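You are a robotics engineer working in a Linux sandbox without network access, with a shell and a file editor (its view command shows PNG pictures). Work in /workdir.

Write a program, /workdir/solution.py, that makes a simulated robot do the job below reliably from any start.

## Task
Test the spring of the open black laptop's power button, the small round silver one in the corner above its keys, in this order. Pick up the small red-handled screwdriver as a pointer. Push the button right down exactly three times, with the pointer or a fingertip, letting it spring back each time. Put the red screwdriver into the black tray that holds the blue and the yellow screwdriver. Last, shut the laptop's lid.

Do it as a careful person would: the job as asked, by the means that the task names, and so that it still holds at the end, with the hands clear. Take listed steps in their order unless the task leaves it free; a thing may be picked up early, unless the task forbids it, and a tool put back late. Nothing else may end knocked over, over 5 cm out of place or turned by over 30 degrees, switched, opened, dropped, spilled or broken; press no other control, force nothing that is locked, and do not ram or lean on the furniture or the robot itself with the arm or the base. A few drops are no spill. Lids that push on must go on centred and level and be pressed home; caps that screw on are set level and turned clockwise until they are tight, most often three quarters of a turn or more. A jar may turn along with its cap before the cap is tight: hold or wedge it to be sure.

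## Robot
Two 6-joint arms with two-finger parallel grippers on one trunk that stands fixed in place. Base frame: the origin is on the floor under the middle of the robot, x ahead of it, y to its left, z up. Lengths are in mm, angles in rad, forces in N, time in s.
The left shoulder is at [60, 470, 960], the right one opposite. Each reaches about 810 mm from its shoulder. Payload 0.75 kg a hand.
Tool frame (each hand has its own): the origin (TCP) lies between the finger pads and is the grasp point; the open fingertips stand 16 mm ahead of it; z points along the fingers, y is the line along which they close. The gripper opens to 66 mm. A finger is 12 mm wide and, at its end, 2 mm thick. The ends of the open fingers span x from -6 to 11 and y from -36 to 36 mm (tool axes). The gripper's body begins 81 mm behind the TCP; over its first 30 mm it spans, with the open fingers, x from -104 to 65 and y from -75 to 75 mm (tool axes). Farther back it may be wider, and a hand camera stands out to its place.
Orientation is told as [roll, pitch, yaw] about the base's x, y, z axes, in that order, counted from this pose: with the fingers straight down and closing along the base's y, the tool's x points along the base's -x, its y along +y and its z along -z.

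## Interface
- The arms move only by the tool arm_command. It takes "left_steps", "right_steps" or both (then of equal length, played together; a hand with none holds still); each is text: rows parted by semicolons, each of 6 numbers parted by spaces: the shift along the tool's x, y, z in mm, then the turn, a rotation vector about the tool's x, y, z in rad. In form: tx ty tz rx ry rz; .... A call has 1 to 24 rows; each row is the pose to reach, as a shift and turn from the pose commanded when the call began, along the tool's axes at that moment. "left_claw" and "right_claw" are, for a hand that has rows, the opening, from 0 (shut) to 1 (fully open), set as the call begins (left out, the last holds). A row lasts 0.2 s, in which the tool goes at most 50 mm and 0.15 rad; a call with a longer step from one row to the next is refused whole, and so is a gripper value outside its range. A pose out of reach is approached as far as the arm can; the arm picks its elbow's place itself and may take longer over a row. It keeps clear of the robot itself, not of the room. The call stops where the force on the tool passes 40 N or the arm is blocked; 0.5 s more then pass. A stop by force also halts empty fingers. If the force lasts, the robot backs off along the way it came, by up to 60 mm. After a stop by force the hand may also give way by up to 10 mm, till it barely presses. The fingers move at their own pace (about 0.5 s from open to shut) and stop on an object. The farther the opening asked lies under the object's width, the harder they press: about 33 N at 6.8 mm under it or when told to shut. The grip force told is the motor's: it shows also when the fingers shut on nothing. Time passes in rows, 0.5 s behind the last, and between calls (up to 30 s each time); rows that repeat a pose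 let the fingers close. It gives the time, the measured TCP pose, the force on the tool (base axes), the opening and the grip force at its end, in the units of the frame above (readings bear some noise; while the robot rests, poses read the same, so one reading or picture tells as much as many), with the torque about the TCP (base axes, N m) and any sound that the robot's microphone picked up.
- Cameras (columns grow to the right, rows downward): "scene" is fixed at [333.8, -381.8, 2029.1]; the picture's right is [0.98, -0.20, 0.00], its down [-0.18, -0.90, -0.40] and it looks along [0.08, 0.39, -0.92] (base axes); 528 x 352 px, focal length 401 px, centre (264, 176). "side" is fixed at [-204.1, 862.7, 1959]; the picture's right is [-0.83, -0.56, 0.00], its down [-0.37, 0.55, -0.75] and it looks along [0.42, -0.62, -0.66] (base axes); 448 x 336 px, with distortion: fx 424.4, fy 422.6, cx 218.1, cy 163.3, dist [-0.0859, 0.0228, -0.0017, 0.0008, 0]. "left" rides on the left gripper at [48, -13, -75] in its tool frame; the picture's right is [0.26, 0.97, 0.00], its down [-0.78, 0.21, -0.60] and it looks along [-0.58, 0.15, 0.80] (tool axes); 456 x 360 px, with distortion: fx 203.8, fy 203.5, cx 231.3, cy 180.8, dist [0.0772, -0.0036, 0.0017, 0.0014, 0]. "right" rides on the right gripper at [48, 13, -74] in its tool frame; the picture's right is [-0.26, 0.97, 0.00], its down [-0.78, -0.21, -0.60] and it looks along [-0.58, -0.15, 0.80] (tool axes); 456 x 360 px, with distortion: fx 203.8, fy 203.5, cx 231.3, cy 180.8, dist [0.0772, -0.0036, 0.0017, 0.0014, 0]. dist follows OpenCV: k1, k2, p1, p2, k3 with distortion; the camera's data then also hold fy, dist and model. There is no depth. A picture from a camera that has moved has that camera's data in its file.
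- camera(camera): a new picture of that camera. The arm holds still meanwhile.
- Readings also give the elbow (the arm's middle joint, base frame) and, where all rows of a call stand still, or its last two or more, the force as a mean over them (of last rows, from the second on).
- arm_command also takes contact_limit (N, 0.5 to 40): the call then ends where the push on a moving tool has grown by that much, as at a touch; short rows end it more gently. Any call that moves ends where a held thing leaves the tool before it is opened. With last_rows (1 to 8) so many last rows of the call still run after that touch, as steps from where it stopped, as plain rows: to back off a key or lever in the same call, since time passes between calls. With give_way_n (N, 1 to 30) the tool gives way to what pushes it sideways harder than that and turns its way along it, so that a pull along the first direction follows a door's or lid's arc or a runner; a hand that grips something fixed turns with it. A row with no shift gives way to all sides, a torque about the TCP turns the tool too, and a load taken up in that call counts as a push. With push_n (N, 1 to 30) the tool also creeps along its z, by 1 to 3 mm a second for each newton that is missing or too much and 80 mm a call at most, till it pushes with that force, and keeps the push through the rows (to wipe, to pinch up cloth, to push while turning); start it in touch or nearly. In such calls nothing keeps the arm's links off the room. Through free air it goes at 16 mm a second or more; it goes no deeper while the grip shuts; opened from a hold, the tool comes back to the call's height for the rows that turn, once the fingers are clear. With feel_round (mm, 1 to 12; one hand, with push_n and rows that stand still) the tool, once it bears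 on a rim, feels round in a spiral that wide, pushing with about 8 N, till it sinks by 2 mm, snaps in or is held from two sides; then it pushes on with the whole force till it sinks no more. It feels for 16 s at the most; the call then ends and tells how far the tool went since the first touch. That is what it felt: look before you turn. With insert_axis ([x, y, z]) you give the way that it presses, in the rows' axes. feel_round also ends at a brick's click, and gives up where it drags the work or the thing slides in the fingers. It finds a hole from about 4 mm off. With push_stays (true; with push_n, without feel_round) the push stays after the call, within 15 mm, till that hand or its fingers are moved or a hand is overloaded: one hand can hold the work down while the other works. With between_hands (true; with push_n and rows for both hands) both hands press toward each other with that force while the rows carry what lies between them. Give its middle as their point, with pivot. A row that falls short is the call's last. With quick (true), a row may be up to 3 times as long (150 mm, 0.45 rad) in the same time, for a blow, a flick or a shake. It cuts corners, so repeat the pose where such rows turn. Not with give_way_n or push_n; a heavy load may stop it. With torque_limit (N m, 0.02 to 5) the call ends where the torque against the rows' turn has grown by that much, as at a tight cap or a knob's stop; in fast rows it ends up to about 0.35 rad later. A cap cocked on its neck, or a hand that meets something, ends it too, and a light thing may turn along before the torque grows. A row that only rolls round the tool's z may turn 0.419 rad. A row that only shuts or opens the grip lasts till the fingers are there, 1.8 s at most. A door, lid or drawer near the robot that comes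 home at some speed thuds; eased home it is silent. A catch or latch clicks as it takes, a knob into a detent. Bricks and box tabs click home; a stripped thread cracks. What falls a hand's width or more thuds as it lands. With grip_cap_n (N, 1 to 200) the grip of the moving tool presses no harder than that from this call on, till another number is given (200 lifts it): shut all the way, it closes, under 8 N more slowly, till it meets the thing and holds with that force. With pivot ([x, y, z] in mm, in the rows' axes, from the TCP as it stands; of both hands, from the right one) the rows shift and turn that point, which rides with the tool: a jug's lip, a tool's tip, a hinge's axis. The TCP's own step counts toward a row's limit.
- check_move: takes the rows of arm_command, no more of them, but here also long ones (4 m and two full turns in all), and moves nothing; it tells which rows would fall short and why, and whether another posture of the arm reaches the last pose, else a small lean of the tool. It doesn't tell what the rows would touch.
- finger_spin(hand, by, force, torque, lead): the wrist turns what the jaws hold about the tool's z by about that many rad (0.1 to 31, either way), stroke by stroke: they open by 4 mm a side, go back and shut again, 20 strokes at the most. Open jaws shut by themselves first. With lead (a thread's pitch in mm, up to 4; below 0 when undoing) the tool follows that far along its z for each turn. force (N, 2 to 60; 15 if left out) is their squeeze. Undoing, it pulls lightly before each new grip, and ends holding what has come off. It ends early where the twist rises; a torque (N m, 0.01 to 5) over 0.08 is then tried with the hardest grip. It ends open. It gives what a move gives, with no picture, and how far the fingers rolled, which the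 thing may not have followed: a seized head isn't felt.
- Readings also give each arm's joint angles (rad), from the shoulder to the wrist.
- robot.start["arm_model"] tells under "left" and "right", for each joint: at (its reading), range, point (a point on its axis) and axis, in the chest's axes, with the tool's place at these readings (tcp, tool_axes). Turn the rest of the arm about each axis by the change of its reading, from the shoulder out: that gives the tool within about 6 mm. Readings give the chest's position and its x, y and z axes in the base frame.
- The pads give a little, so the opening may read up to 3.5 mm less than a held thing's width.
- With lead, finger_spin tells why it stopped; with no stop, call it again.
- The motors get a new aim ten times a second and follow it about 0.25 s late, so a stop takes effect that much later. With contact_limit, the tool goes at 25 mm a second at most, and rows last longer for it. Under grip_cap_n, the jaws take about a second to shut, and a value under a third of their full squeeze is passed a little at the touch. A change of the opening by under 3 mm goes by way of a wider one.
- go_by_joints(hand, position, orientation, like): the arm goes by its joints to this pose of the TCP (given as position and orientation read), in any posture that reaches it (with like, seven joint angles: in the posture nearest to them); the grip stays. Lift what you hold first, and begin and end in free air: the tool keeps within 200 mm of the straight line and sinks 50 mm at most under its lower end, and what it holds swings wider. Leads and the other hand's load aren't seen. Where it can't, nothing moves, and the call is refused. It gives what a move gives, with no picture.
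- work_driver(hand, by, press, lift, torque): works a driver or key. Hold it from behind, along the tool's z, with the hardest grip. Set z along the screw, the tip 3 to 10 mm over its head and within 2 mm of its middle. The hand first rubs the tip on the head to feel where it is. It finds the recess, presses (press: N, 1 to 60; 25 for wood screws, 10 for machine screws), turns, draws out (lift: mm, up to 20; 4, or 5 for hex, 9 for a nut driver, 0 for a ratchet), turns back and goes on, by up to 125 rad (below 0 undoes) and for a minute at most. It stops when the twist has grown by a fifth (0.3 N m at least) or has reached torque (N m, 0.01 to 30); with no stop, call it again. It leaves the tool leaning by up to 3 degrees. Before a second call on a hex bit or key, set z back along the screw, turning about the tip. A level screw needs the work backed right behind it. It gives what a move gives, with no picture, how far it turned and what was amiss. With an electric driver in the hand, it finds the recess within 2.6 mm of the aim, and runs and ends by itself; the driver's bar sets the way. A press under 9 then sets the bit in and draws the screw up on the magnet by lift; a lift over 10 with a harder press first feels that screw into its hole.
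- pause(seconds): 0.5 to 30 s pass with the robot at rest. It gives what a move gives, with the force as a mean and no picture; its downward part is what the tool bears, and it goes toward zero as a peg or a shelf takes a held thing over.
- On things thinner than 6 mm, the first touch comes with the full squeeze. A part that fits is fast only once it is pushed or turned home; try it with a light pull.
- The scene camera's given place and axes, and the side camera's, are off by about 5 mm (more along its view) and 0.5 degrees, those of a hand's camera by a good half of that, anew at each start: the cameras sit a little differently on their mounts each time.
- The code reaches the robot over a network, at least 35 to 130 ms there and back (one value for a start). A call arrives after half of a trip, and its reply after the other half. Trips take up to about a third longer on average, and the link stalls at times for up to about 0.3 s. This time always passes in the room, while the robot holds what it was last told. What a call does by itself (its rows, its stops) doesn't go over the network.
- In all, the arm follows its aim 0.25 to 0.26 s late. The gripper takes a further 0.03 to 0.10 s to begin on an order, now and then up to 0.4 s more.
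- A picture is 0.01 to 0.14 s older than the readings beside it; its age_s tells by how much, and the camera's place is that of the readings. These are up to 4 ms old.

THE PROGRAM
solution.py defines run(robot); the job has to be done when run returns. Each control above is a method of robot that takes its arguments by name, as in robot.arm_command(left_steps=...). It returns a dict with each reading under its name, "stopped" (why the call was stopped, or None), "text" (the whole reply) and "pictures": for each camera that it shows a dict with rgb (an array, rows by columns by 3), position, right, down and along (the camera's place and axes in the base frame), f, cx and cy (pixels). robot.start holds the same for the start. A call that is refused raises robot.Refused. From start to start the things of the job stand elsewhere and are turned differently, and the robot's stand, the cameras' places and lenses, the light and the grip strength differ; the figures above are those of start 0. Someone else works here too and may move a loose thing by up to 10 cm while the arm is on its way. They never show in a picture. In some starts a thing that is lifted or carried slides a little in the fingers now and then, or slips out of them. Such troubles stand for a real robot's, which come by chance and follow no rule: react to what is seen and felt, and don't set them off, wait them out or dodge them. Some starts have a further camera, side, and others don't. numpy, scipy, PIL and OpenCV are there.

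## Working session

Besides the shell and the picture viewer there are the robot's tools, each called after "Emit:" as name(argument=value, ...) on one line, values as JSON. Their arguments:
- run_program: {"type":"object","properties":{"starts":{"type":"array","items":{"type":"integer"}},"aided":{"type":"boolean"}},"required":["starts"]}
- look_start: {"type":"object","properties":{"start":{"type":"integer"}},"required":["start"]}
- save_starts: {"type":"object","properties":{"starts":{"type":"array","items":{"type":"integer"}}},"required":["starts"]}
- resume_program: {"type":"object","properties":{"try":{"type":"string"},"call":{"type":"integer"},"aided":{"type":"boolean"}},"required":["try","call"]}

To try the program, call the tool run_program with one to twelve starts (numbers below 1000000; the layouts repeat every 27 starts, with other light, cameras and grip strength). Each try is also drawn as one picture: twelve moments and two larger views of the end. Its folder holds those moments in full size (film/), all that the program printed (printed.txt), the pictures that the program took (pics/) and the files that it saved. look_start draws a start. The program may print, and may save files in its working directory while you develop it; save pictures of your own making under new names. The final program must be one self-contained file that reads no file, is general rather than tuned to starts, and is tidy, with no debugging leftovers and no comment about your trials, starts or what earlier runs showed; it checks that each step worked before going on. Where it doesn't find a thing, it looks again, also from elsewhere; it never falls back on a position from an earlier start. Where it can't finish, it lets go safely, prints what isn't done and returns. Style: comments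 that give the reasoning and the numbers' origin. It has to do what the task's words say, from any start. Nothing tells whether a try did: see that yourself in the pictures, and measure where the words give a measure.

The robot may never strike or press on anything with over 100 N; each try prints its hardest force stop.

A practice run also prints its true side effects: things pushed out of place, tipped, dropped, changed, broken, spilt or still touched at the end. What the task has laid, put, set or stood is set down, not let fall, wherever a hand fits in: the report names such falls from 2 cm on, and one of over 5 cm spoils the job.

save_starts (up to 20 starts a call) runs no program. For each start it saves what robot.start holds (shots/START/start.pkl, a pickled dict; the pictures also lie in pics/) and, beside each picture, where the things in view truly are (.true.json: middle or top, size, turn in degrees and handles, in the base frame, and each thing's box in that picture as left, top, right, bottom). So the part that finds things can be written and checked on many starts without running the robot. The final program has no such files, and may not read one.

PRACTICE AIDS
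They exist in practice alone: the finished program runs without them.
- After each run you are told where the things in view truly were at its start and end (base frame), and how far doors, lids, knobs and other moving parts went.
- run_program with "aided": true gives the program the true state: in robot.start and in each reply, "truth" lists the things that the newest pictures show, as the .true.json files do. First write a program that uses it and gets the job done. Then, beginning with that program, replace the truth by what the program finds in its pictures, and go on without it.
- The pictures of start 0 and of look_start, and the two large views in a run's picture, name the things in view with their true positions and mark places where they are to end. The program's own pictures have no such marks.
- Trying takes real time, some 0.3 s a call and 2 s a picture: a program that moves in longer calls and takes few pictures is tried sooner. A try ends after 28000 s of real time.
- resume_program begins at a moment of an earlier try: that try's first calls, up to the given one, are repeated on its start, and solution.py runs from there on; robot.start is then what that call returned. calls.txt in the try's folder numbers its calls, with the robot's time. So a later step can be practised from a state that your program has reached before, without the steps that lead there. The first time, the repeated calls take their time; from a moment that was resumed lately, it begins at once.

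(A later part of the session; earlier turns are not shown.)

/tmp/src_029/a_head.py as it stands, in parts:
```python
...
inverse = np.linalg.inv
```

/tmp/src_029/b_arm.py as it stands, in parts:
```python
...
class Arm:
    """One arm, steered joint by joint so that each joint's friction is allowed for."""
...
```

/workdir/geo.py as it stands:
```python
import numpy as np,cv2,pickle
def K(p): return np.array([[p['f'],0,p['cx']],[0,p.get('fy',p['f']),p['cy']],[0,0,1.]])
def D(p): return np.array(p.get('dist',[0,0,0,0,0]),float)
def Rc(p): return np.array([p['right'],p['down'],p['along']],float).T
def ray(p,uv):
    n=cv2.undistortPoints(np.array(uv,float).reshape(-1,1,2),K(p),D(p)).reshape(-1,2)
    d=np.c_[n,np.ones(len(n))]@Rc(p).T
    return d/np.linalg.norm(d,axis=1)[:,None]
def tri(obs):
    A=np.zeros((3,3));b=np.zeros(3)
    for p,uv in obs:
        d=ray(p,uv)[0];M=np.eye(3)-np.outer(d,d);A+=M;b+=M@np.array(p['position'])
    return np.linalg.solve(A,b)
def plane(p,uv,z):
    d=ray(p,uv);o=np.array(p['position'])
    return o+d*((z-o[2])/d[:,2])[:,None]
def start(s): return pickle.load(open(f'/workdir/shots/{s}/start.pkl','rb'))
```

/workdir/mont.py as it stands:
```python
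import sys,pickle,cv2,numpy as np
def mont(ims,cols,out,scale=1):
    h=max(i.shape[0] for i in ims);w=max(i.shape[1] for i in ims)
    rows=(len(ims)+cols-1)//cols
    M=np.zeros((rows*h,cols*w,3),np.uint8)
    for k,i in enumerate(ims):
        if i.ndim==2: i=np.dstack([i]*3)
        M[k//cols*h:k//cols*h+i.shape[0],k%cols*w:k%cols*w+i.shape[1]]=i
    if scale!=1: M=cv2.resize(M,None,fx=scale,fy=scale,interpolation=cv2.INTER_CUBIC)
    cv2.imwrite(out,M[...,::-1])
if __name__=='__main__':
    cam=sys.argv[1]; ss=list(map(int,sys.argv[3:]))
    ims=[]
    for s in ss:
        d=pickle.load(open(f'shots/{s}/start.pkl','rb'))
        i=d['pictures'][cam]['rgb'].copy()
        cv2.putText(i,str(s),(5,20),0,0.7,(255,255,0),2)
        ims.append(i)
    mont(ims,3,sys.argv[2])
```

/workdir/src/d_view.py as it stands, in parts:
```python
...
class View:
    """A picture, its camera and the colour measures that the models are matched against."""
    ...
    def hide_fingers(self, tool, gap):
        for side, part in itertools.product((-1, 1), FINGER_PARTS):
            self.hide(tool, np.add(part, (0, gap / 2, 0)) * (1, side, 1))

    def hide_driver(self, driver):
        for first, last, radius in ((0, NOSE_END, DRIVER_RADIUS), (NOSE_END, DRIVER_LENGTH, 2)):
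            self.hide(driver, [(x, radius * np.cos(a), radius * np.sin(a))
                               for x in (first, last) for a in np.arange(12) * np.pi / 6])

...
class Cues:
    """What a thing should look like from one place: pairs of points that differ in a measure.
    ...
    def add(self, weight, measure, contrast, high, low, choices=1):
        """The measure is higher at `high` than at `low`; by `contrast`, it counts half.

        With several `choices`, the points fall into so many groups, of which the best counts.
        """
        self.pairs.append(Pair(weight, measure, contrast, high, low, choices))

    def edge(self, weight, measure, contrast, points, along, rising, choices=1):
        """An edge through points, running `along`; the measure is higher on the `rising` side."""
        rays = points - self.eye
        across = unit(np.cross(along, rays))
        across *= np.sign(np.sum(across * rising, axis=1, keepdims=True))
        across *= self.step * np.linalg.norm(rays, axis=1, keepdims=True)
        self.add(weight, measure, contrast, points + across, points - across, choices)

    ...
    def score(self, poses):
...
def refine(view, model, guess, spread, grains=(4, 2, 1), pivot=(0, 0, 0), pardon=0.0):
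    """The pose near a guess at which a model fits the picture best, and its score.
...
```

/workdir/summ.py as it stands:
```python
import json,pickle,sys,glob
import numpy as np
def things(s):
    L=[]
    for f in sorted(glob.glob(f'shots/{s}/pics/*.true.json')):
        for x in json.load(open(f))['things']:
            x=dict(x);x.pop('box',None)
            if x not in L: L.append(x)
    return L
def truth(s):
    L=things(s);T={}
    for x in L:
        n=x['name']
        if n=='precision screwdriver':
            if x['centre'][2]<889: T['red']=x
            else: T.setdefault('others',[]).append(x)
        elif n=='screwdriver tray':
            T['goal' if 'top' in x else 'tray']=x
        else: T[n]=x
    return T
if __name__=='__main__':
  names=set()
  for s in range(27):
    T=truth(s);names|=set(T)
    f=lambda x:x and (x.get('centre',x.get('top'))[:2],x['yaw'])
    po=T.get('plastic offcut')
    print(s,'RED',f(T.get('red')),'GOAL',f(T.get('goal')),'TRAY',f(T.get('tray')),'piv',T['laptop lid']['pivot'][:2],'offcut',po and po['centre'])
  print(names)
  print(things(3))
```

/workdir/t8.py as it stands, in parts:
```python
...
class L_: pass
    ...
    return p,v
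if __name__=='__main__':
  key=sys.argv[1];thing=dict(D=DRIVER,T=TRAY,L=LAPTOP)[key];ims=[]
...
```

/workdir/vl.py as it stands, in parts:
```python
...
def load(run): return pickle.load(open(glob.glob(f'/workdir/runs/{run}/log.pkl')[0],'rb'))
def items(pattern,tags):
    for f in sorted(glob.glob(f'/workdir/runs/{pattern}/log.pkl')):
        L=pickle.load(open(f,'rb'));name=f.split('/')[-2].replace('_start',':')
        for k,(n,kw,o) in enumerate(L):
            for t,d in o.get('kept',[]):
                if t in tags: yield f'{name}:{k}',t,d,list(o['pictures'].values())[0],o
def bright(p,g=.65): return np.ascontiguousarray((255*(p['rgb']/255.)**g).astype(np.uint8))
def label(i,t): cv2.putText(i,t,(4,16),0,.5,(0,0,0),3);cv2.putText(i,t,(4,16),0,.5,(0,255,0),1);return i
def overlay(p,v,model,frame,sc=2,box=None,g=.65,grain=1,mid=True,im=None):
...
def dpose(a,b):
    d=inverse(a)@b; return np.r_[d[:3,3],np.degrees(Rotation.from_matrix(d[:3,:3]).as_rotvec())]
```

View /workdir/v/z.png

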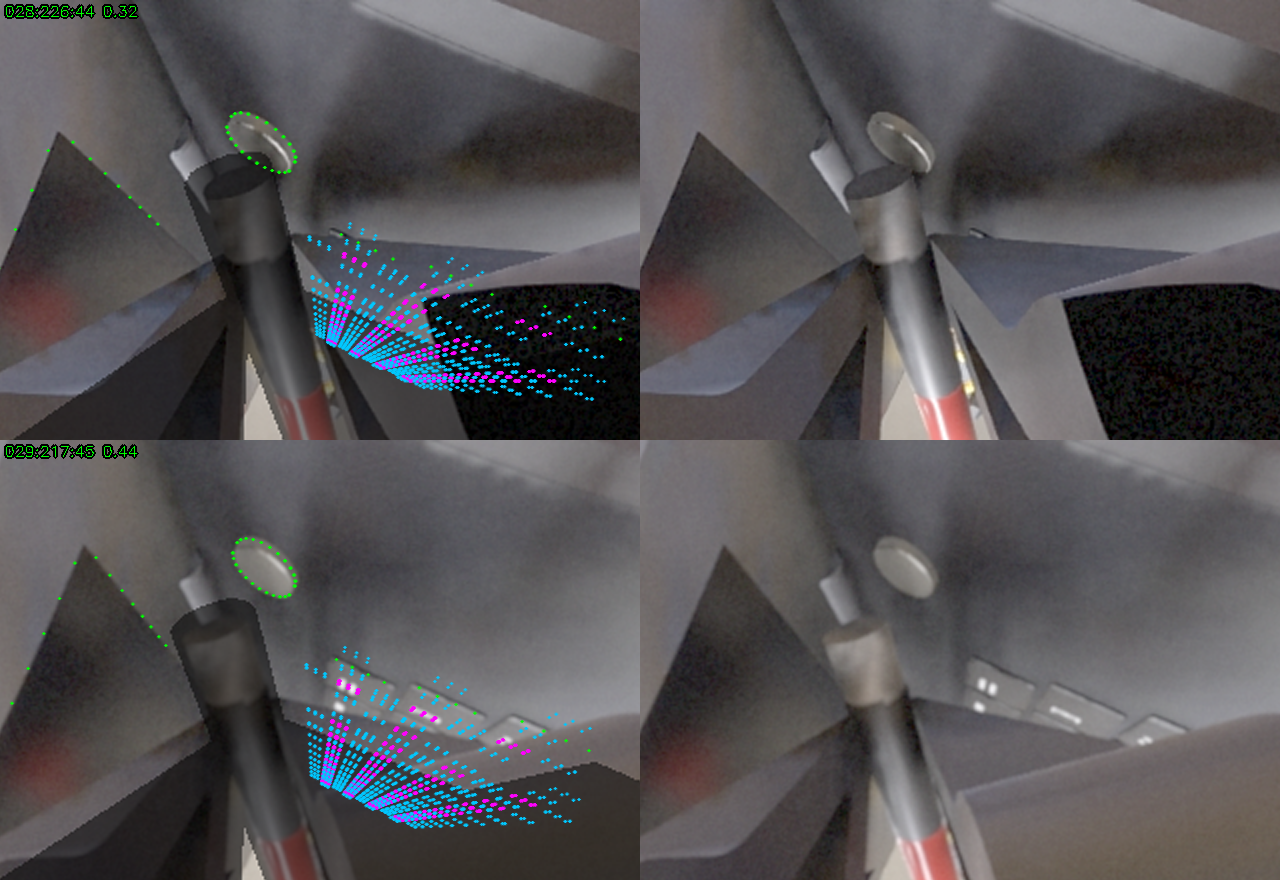

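```bash
cd /workdir && export OMP_NUM_THREADS=1 OPENBLAS_NUM_THREADS=1 && cat > t32.py <<'E'
from vl import *
ims=[];seen=set()
for name,t,d,p,o in items('02[89]*',['inspect']):
    if name.rsplit(':',1)[0] in seen: continue
    seen.add(name.rsplit(':',1)[0])
    ims.append(label(cv2.resize(bright(p,.6),None,fx=1.35,fy=1.35,interpolation=cv2.INTER_CUBIC),name))
mont([ims[i] for i in (0,3,4,6,7,8,9,11,12)],3,'v/z.png')
E
python t32.py
```

```text
(no output)
```

View /workdir/v/z.png

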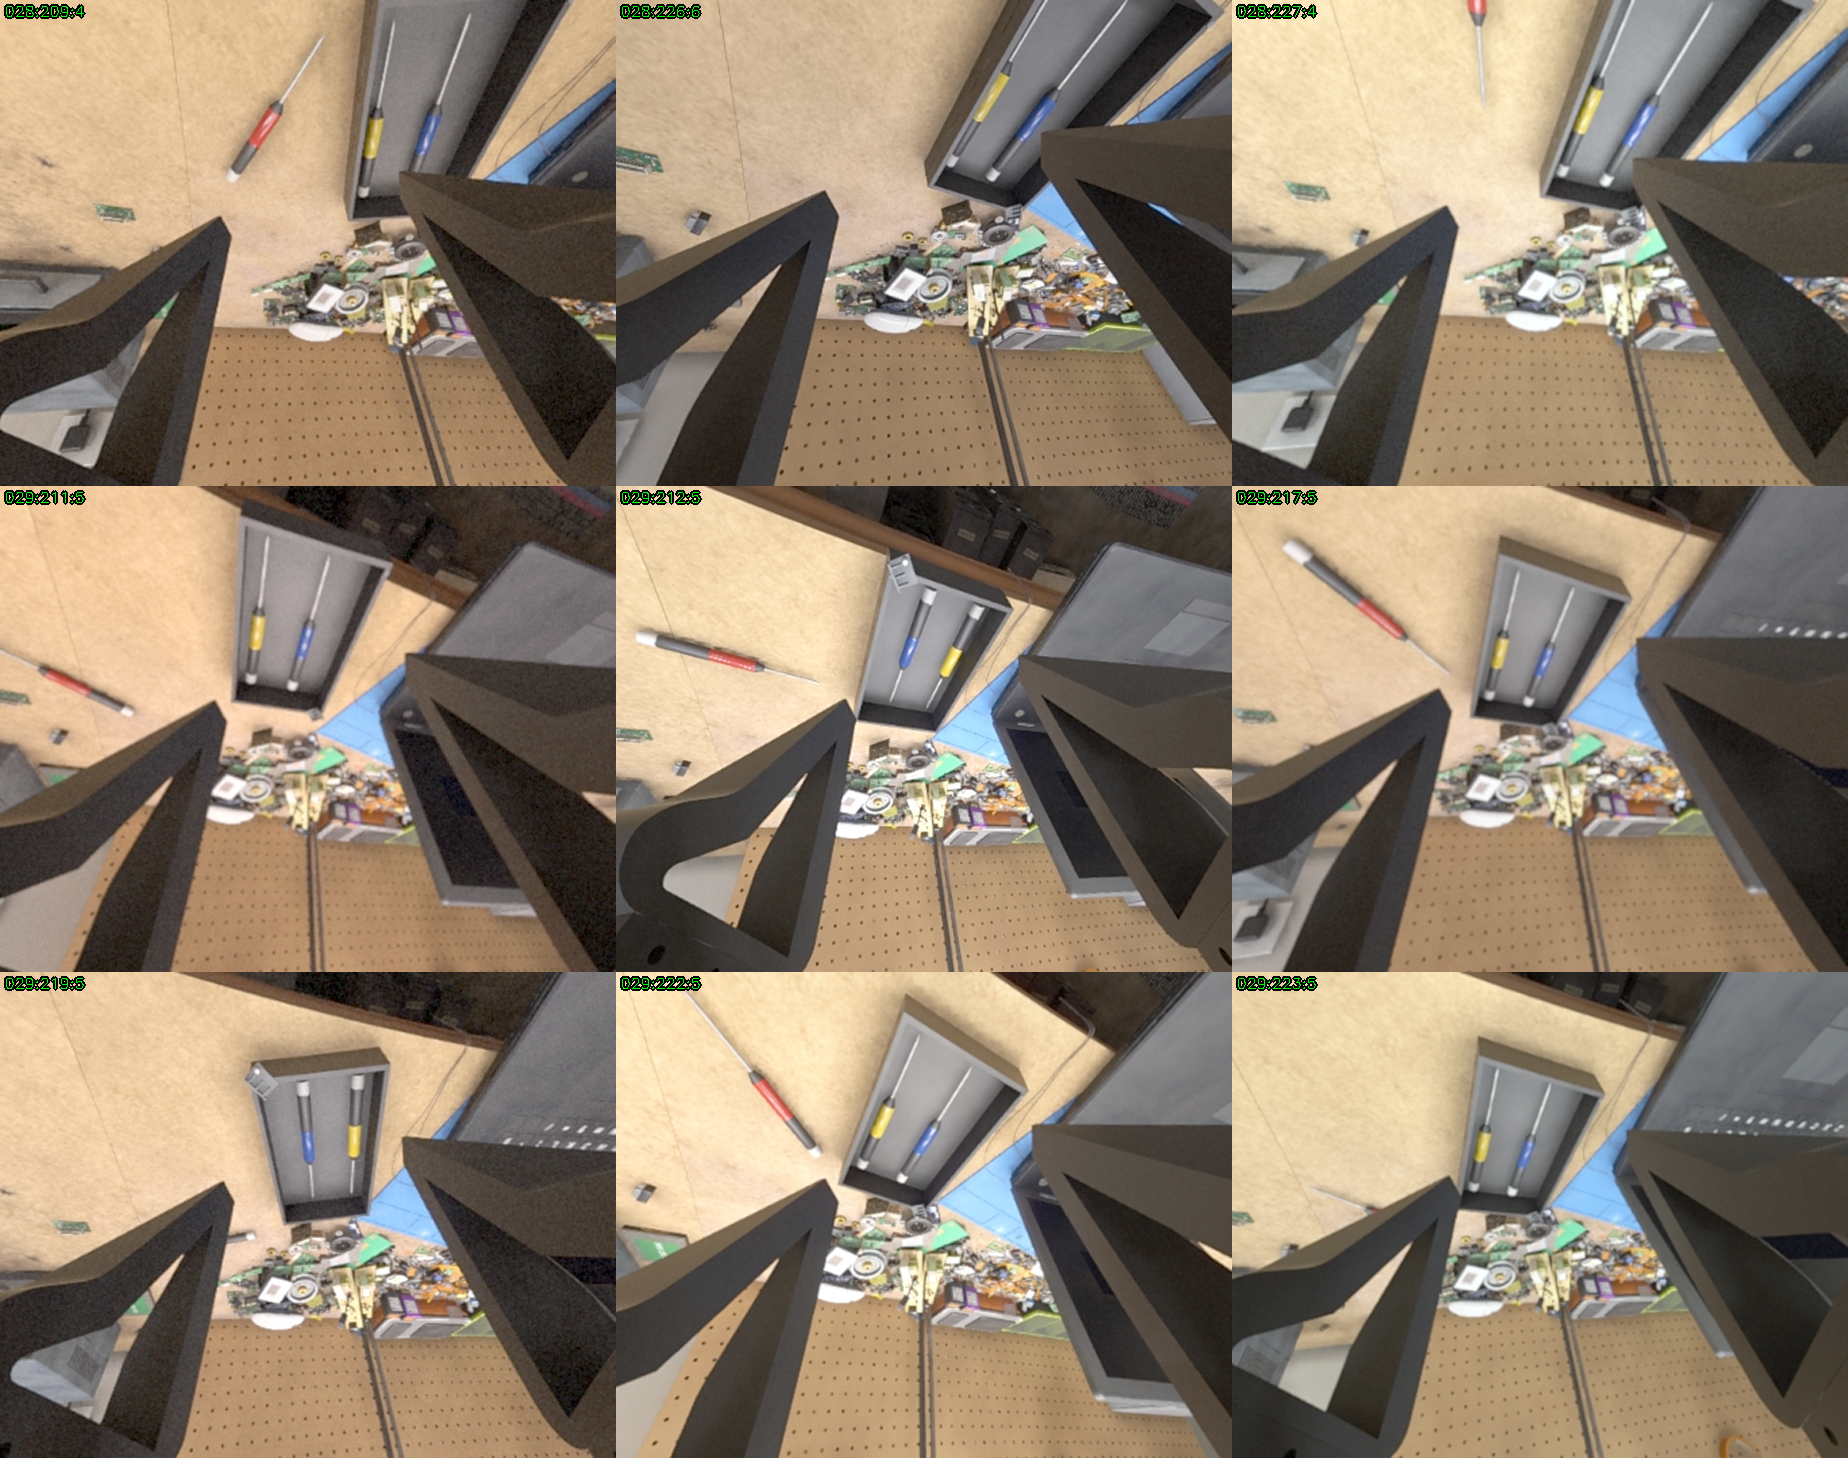

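```bash
cd /workdir && export OMP_NUM_THREADS=1 OPENBLAS_NUM_THREADS=1 && cat > t33.py <<'E'
from t8 import *
ims=[]
for s in (226,222,212,217,0,5,209,13,30):
    d=start(s);p=d['pictures']['right']
    ims.append(label(cv2.resize(bright(p,.6),None,fx=1.35,fy=1.35,interpolation=cv2.INTER_CUBIC),f"{s} gap {d['right_finger_gap']} f {p['f']:.1f} {p['cx']:.1f} {p['cy']:.1f}"))
mont(ims,3,'v/z.png')
E
python t33.py
```

```text
(no output)
```

View /workdir/v/z.png

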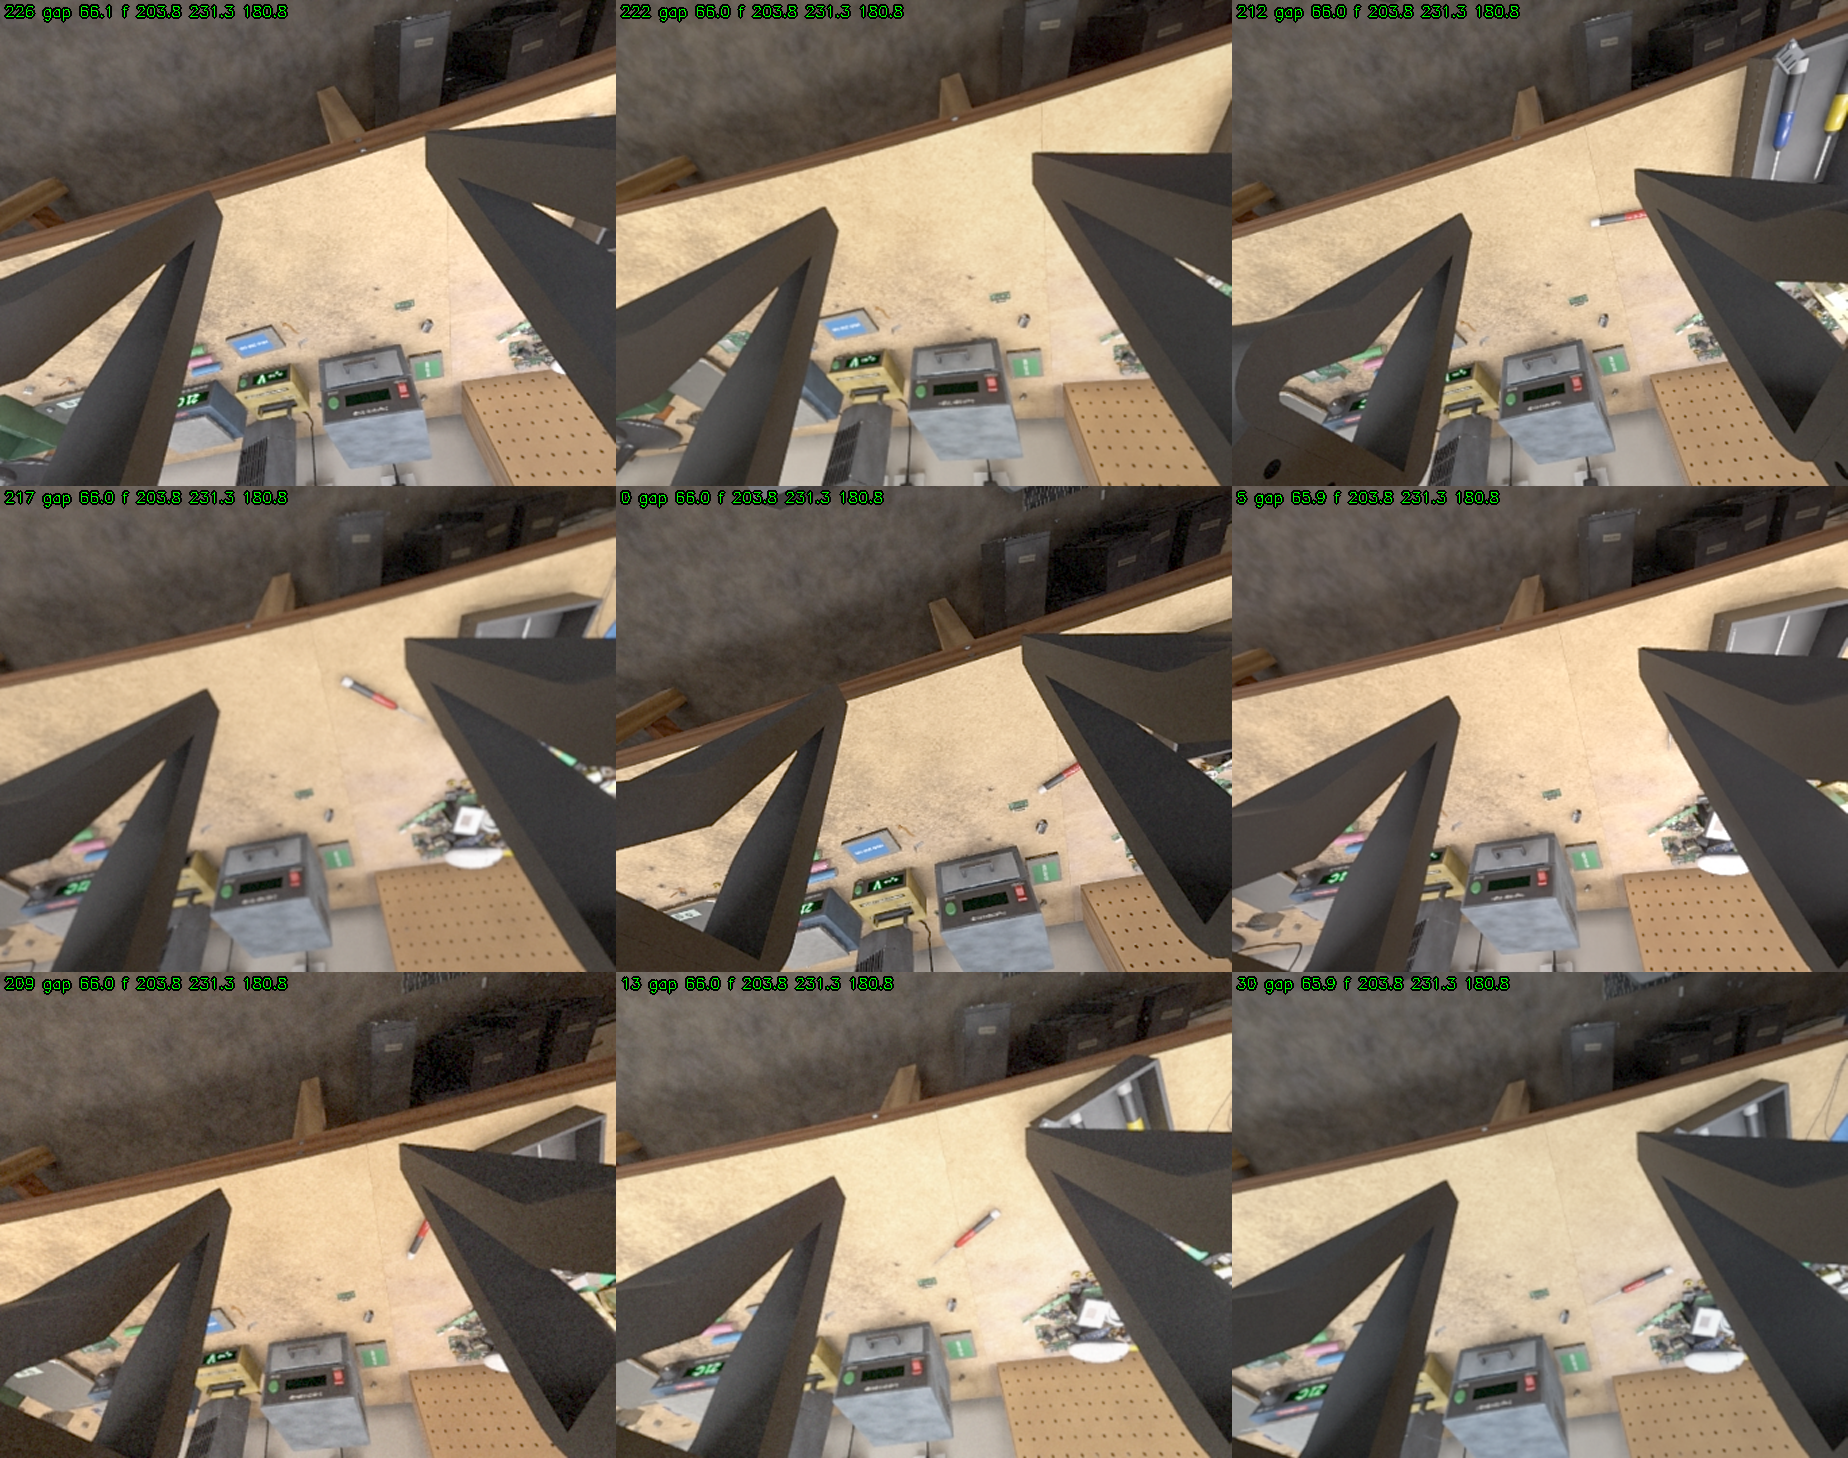

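```bash
cd /workdir && export OMP_NUM_THREADS=1 OPENBLAS_NUM_THREADS=1 && cat > t34.py <<'E'
from t8 import *
from scipy.optimize import minimize
S=list(range(40))+list(range(200,240))
D={}
for s in S:
    d=start(s);l=L_();l.reading=d;D[s]=(View(d['pictures']['right'],True),Arm(l,'right').tool,d['pictures']['right'])
def mk(G):
    def model(cues):
        for side,g in zip((-1,1),G):
            c=(g+(0,33,0))*(1,side,1); mid=c.mean(axis=0)
            for a,b,w in zip(c,c[1:],(1,.7,1)):
                pts=a+np.outer(np.linspace(.08,.92,10),b-a)
                cues.edge(w,'light',30,pts,b-a,pts-mid)
    return model
g0=np.array([(17,17,-29),(6,1,16),(-6,0,16),(-22,5,-29)],float)
G=np.array([g0,g0])
def fit(G,grains):
    return {s:refine(D[s][0],mk(G),D[s][1],(5,4,6,.4,.4,.4),grains,pivot=np.array([48,13,-74.])) for s in S}
if __name__=='__main__':
  for it in range(3):
    F=fit(G,(8,4,2) if it==0 else (8,4,2,1))
    E=np.array([dpose(D[s][1],F[s][0]) for s in S]); sc=np.array([F[s][1] for s in S])
    print(it,'score',np.sort(sc)[[0,1,2,3,40,-1]],'mean',E.mean(0),'std',E.std(0),flush=True)
    good=[s for s in S if F[s][1]>np.percentile(sc,25)][::2]
    grain=(3,1.5,1)[it]
    for k in (0,1):
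      for rows,cols in (([0,1],[0,1]),([2,3],[0,1])):
        def cost(x):
            H=G.copy(); H[k][np.ix_(rows,cols)]+=x.reshape(2,2)
            return -np.mean([Cues(D[s][0],mk(H),F[s][0],grain).score(F[s][0][None])[0] for s in good])+2e-5*x@x
        r=minimize(cost,np.zeros(4),method='Nelder-Mead',options=dict(initial_simplex=np.r_[np.zeros((1,4)),np.eye(4)*(2,1,.5)[it]],maxfev=70))
        G[k][np.ix_(rows,cols)]+=r.x.reshape(2,2)
    print(G.round(1).tolist(),flush=True)
  pickle.dump((G,F),open('v/t34.pkl','wb'))
  ims=[label(overlay(D[s][2],D[s][0],mk(G),F[s][0],1.35),f'{s} {F[s][1]:.2f} {dpose(D[s][1],F[s][0])[:3].round(1)}') for s in sorted(S,key=lambda s:F[s][1])[:3]+[226,222,212]]
  mont(ims,3,'v/z.png')
E
time python t34.py
```

```text
0 score [0.55 0.59 0.6  0.63 0.75 0.8 ] mean [ 2.66 -0.2   0.36  0.04  0.1  -0.08] std [2.99 2.13 3.11 0.08 0.05 0.11]
[[[16.3, 17.0, -29.0], [6.1, -0.4, 16.0], [-3.8, -0.3, 16.0], [-20.3, 4.5, -29.0]], [[16.8, 16.9, -29.0], [6.4, 0.2, 16.0], [-4.5, 0.1, 16.0], [-17.7, 3.7, -29.0]]]
1 score [0.56 0.59 0.6  0.63 0.76 0.82] mean [ 2.64 -0.22  0.57  0.05  0.11 -0.06] std [2.97 2.11 3.21 0.09 0.07 0.11]
[[[16.1, 17.4, -29.0], [6.2, -0.2, 16.0], [-3.7, -0.3, 16.0], [-19.6, 4.0, -29.0]], [[16.8, 16.5, -29.0], [6.5, 0.1, 16.0], [-3.8, 0.1, 16.0], [-17.3, 3.6, -29.0]]]
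2 score [0.56 0.58 0.61 0.63 0.76 0.82] mean [ 2.63 -0.22  0.57  0.03  0.04 -0.05] std [2.96 2.09 3.18 0.09 0.07 0.11]
[[[16.0, 17.4, -29.0], [6.3, -0.2, 16.0], [-3.7, -0.3, 16.0], [-19.6, 4.0, -29.0]], [[16.8, 16.5, -29.0], [6.5, 0.1, 16.0], [-3.8, 0.1, 16.0], [-17.3, 3.6, -29.0]]]
real	1m9.354s
user	1m8.408s
sys	0m0.848s
```

View /workdir/v/z.png

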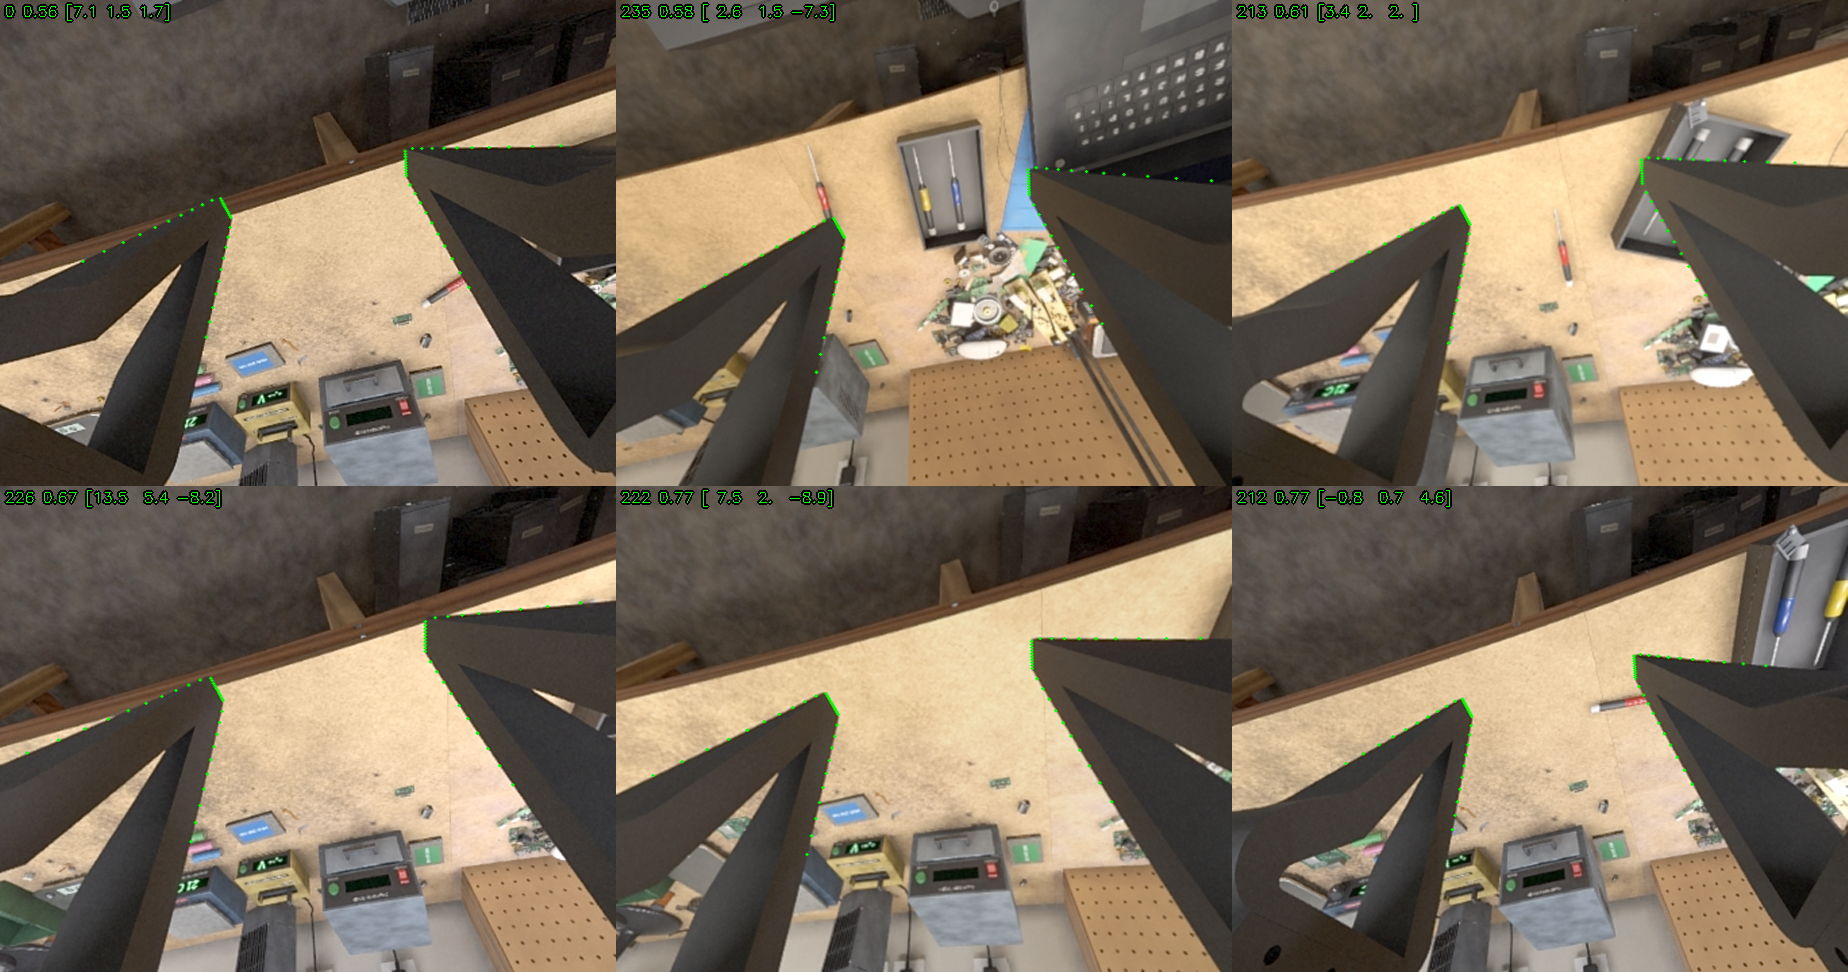

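```bash
cd /workdir && export OMP_NUM_THREADS=1 OPENBLAS_NUM_THREADS=1 && cat > t35.py <<'E'
from t34 import *
G,F=pickle.load(open('v/t34.pkl','rb'))
g=G.mean(0)+(2.6,0,0); g[1:3,1]=0
for it in range(3):
    F=fit(np.array([g,g]),(8,4,2,1))
    E=np.array([dpose(D[s][1],F[s][0]) for s in S]); sc=np.array([F[s][1] for s in S])
    print(it,'score',np.sort(sc)[[0,1,2,3,40,-1]],'mean',E.mean(0),'std',E.std(0),flush=True)
    good=[s for s in S if F[s][1]>np.percentile(sc,25)][::2]
    for rows in ([0,1],[2,3]):
        def cost(x):
            h=g.copy(); h[np.ix_(rows,[0,1])]+=x.reshape(2,2)
            return -np.mean([Cues(D[s][0],mk([h,h]),F[s][0],(2,1,1)[it]).score(F[s][0][None])[0] for s in good])
        r=minimize(cost,np.zeros(4),method='Nelder-Mead',options=dict(initial_simplex=np.r_[np.zeros((1,4)),np.eye(4)*(2,1,.5)[it]],maxfev=90))
        g[np.ix_(rows,[0,1])]+=r.x.reshape(2,2)
    print(g.round(1).tolist(),flush=True)
R=[]
for f in sorted(glob.glob('runs/02[4589]*/log.pkl')):
    L=pickle.load(open(f,'rb')); l=L_(); l.reading=L[0][2]; tool=Arm(l,'right').tool
    fr,sc=refine(View(L[0][2]['pictures']['right'],True),mk([g,g]),tool,(5,4,6,.4,.4,.4),(8,4,2,1),pivot=np.array([48,13,-74.]))
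    M=inverse(tool)@fr
    d=[d for n,kw,o in L for t,d in o.get('kept',[]) if t=='held']
    if not d: continue
    h=inverse(d[0]['tool'])@d[0]['found']; c=inverse(M)@h
    def at(h): p,a=h[:3,3],h[:3,0]; return np.r_[p[0],(p+a*(3-p[0])/a[0])[1:]]
    R.append(np.r_[at(h),at(c)]); print(f.split('/')[1],'%.2f'%sc,M[:3,3].round(1),at(h).round(1),at(c).round(1))
R=np.array(R); print(R.mean(0),R.std(0))
E
time python t35.py
```

```text
0 score [0.56 0.58 0.61 0.63 0.76 0.82] mean [-0.13 -0.04  0.98  0.1   0.02 -0.18] std [2.97 2.11 3.18 0.09 0.06 0.11]
[[19.1, 16.7, -29.0], [8.9, 0.1, 16.0], [-1.2, -0.0, 16.0], [-15.5, 3.5, -29.0]]
1 score [0.56 0.58 0.6  0.64 0.76 0.82] mean [-0.12 -0.01  0.97  0.12  0.04 -0.18] std [2.97 2.1  3.21 0.09 0.07 0.11]
[[19.1, 16.7, -29.0], [9.0, 0.1, 16.0], [-1.2, -0.0, 16.0], [-15.5, 3.5, -29.0]]
2 score [0.56 0.58 0.6  0.64 0.76 0.82] mean [-0.12 -0.01  0.97  0.12  0.01 -0.18] std [2.97 2.1  3.21 0.09 0.07 0.11]
[[19.1, 16.7, -29.0], [9.0, 0.1, 16.0], [-1.2, -0.0, 16.0], [-15.5, 3.5, -29.0]]
024_start42 0.72 [ 0.7  1.8 -1.6] [36.9  0.2  7.2] [36.1 -1.6  8.8]
024_start44 0.72 [ 2.1  2.2 -4.6] [33.9  1.1  4.8] [31.8 -1.1  9.4]
024_start45 0.74 [-1.   3.3 -0.6] [34.5  2.   8.7] [35.6 -1.4  9.3]
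024_start48 0.81 [ 2.2 -1.4  3.3] [34.1 -1.3 11.6] [31.9  0.1  8.2]
024_start50 0.79 [-0.1 -0.7  1.4] [35.1 -0.7 10.4] [35.2  0.1  9.1]
024_start51 0.63 [-0.1  0.4  1.3] [35.2 -1.1  9.5] [35.3 -1.5  8.2]
024_start52 0.78 [-2.6 -1.4  1. ] [33.6 -1.   9.5] [36.2  0.4  8.4]
024_start65 0.72 [-0.   4.1 -0.8] [32.7  3.8  8.1] [32.7 -0.2  8.9]
024_start67 0.73 [-1.4 -5.   3.8] [34.2 -4.5 12.6] [35.6  0.6  8.8]
024_start69 0.67 [1.9 0.2 0.5] [33.1  1.7 10.1] [31.2  1.5  9.7]
025_start54 0.74 [-2.9 -2.3  3.1] [34.  -2.4 15.2] [36.9 -0.  12.1]
025_start56 0.80 [-4.  -1.5  3.6] [34.  -1.7 11.4] [38.1 -0.2  7.9]
025_start57 0.76 [-3.9  1.2  2.2] [35.2  0.8 11.8] [39.1 -0.4  9.6]
025_start58 0.79 [-2.5 -0.5 -0.8] [34.6 -0.2  8. ] [37.1  0.3  8.8]
025_start60 0.77 [1.1 2.5 2. ] [36.   0.7 11.1] [34.8 -1.8  9.1]
025_start62 0.66 [-5.1  3.5  3.9] [33.9  1.9 14.5] [39.  -1.7 10.6]
025_start64 0.77 [-1.7 -1.3  0.2] [33.8 -0.7  8.3] [35.5  0.6  8.1]
025_start66 0.77 [-2.7 -1.9  5.3] [32.7 -2.2 13.6] [35.3 -0.4  8.4]
025_start68 0.79 [ 2.1  1.2 -1.5] [34.4  1.1  8.1] [32.3 -0.1  9.5]
025_start73 0.67 [1.9 0.8 3.2] [34.6  0.8 12.7] [32.6 -0.   9.5]
025_start74 0.77 [-4.  -1.   7.1] [35.4  0.2 15.6] [39.4  1.1  8.5]
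028_start209 0.77 [-3.1 -2.6  0.9] [35.5 -0.4  9.3] [38.6  2.2  8.4]
028_start212 0.77 [-3.5  1.   4.9] [33.9  1.5 14. ] [37.3  0.6  9.3]
028_start215 0.69 [-2.3  1.3  0.8] [34.6  0.4  9.7] [36.8 -0.9  8.9]
028_start226 0.67 [10.8  5.6 -8.1] [35.1  5.3  0.5] [24.3 -0.2  8.8]
028_start227 0.76 [ 0.7 -1.3 -0.6] [32.3 -1.9  9.5] [31.6 -0.5 10.1]
028_start76 0.75 [-0.9  1.3  4.2] [34.5  2.7 14. ] [35.4  1.4  9.8]
029_start211 0.68 [ 0.  -0.1 -3.2] [34.4 -0.5  5.3] [34.3 -0.4  8.5]
029_start212 0.77 [-3.5  1.   4.9] [33.1  1.3 14. ] [36.5  0.4  9.2]
029_start217 0.73 [ 6.  -1.7 -4.4] [33.1 -1.3  6.2] [27.1  0.4 10.5]
029_start219 0.75 [-2.5 -0.   1.8] [33.5  0.6 13.5] [36.   0.6 11.7]
029_start220 0.75 [-2.8 -2.3 -1.2] [34.9 -2.7  7.6] [37.7 -0.3  8.9]
029_start222 0.77 [ 4.7  2.3 -8.5] [36.1  1.6  0.8] [31.4 -0.6  9.1]
029_start223 0.71 [ 0.2 -1.   4. ] [36.2 -2.3 14.6] [36.  -1.3 10.6]
029_start66 0.77 [-2.7 -1.9  5.3] [33.5 -2.7 14.7] [36.2 -0.8  9.5]
[34.35  0.01 10.19 34.88 -0.15  9.26] [1.05 1.97 3.73 3.21 0.94 0.94]
real	1m13.593s
user	1m12.451s
sys	0m0.928s
```

```bash
cd /workdir && export OMP_NUM_THREADS=1 OPENBLAS_NUM_THREADS=1 && for s in 217 220 223 211; do echo == $s; grep -E "lanes|inside|laying|locate the tray|^.[0-9]*. down" runs/029_start$s/notes.txt | cut -c1-120 | (head -1; tail -9); done; cat > t36.py <<'E'
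from vl import *
ims=[]
for run in sys.argv[1:]:
  it=[x for x in items(run,['locate']) if x[2]['thing']=='the tray' and x[2]['held'] is not None]
  for name,t,d,p,o in [it[-4],it[-2],it[-1]]:
    v=View(p,True); v.hide_driver(d['tool']@d['held']); v.hide_fingers(d['tool'],d['gap'])
    ims.append(label(overlay(p,v,walls_model,d['found'],1.35,g=.5),f"{name} {d['score']:.2f}"))
mont(ims,3,'v/z.png')
E
python t36.py 029_start217 029_start220 029_start223
```

```text
== 217
[5] lanes [np.float64(-45.0), np.float64(-33.0)]
== 220
[5] lanes [np.float64(-45.0), np.float64(-33.0)]
== 223
[5] lanes [np.float64(-45.0), np.float64(-36.0)]
== 211
[5] lanes [np.float64(15.0), np.float64(-36.0)]
```

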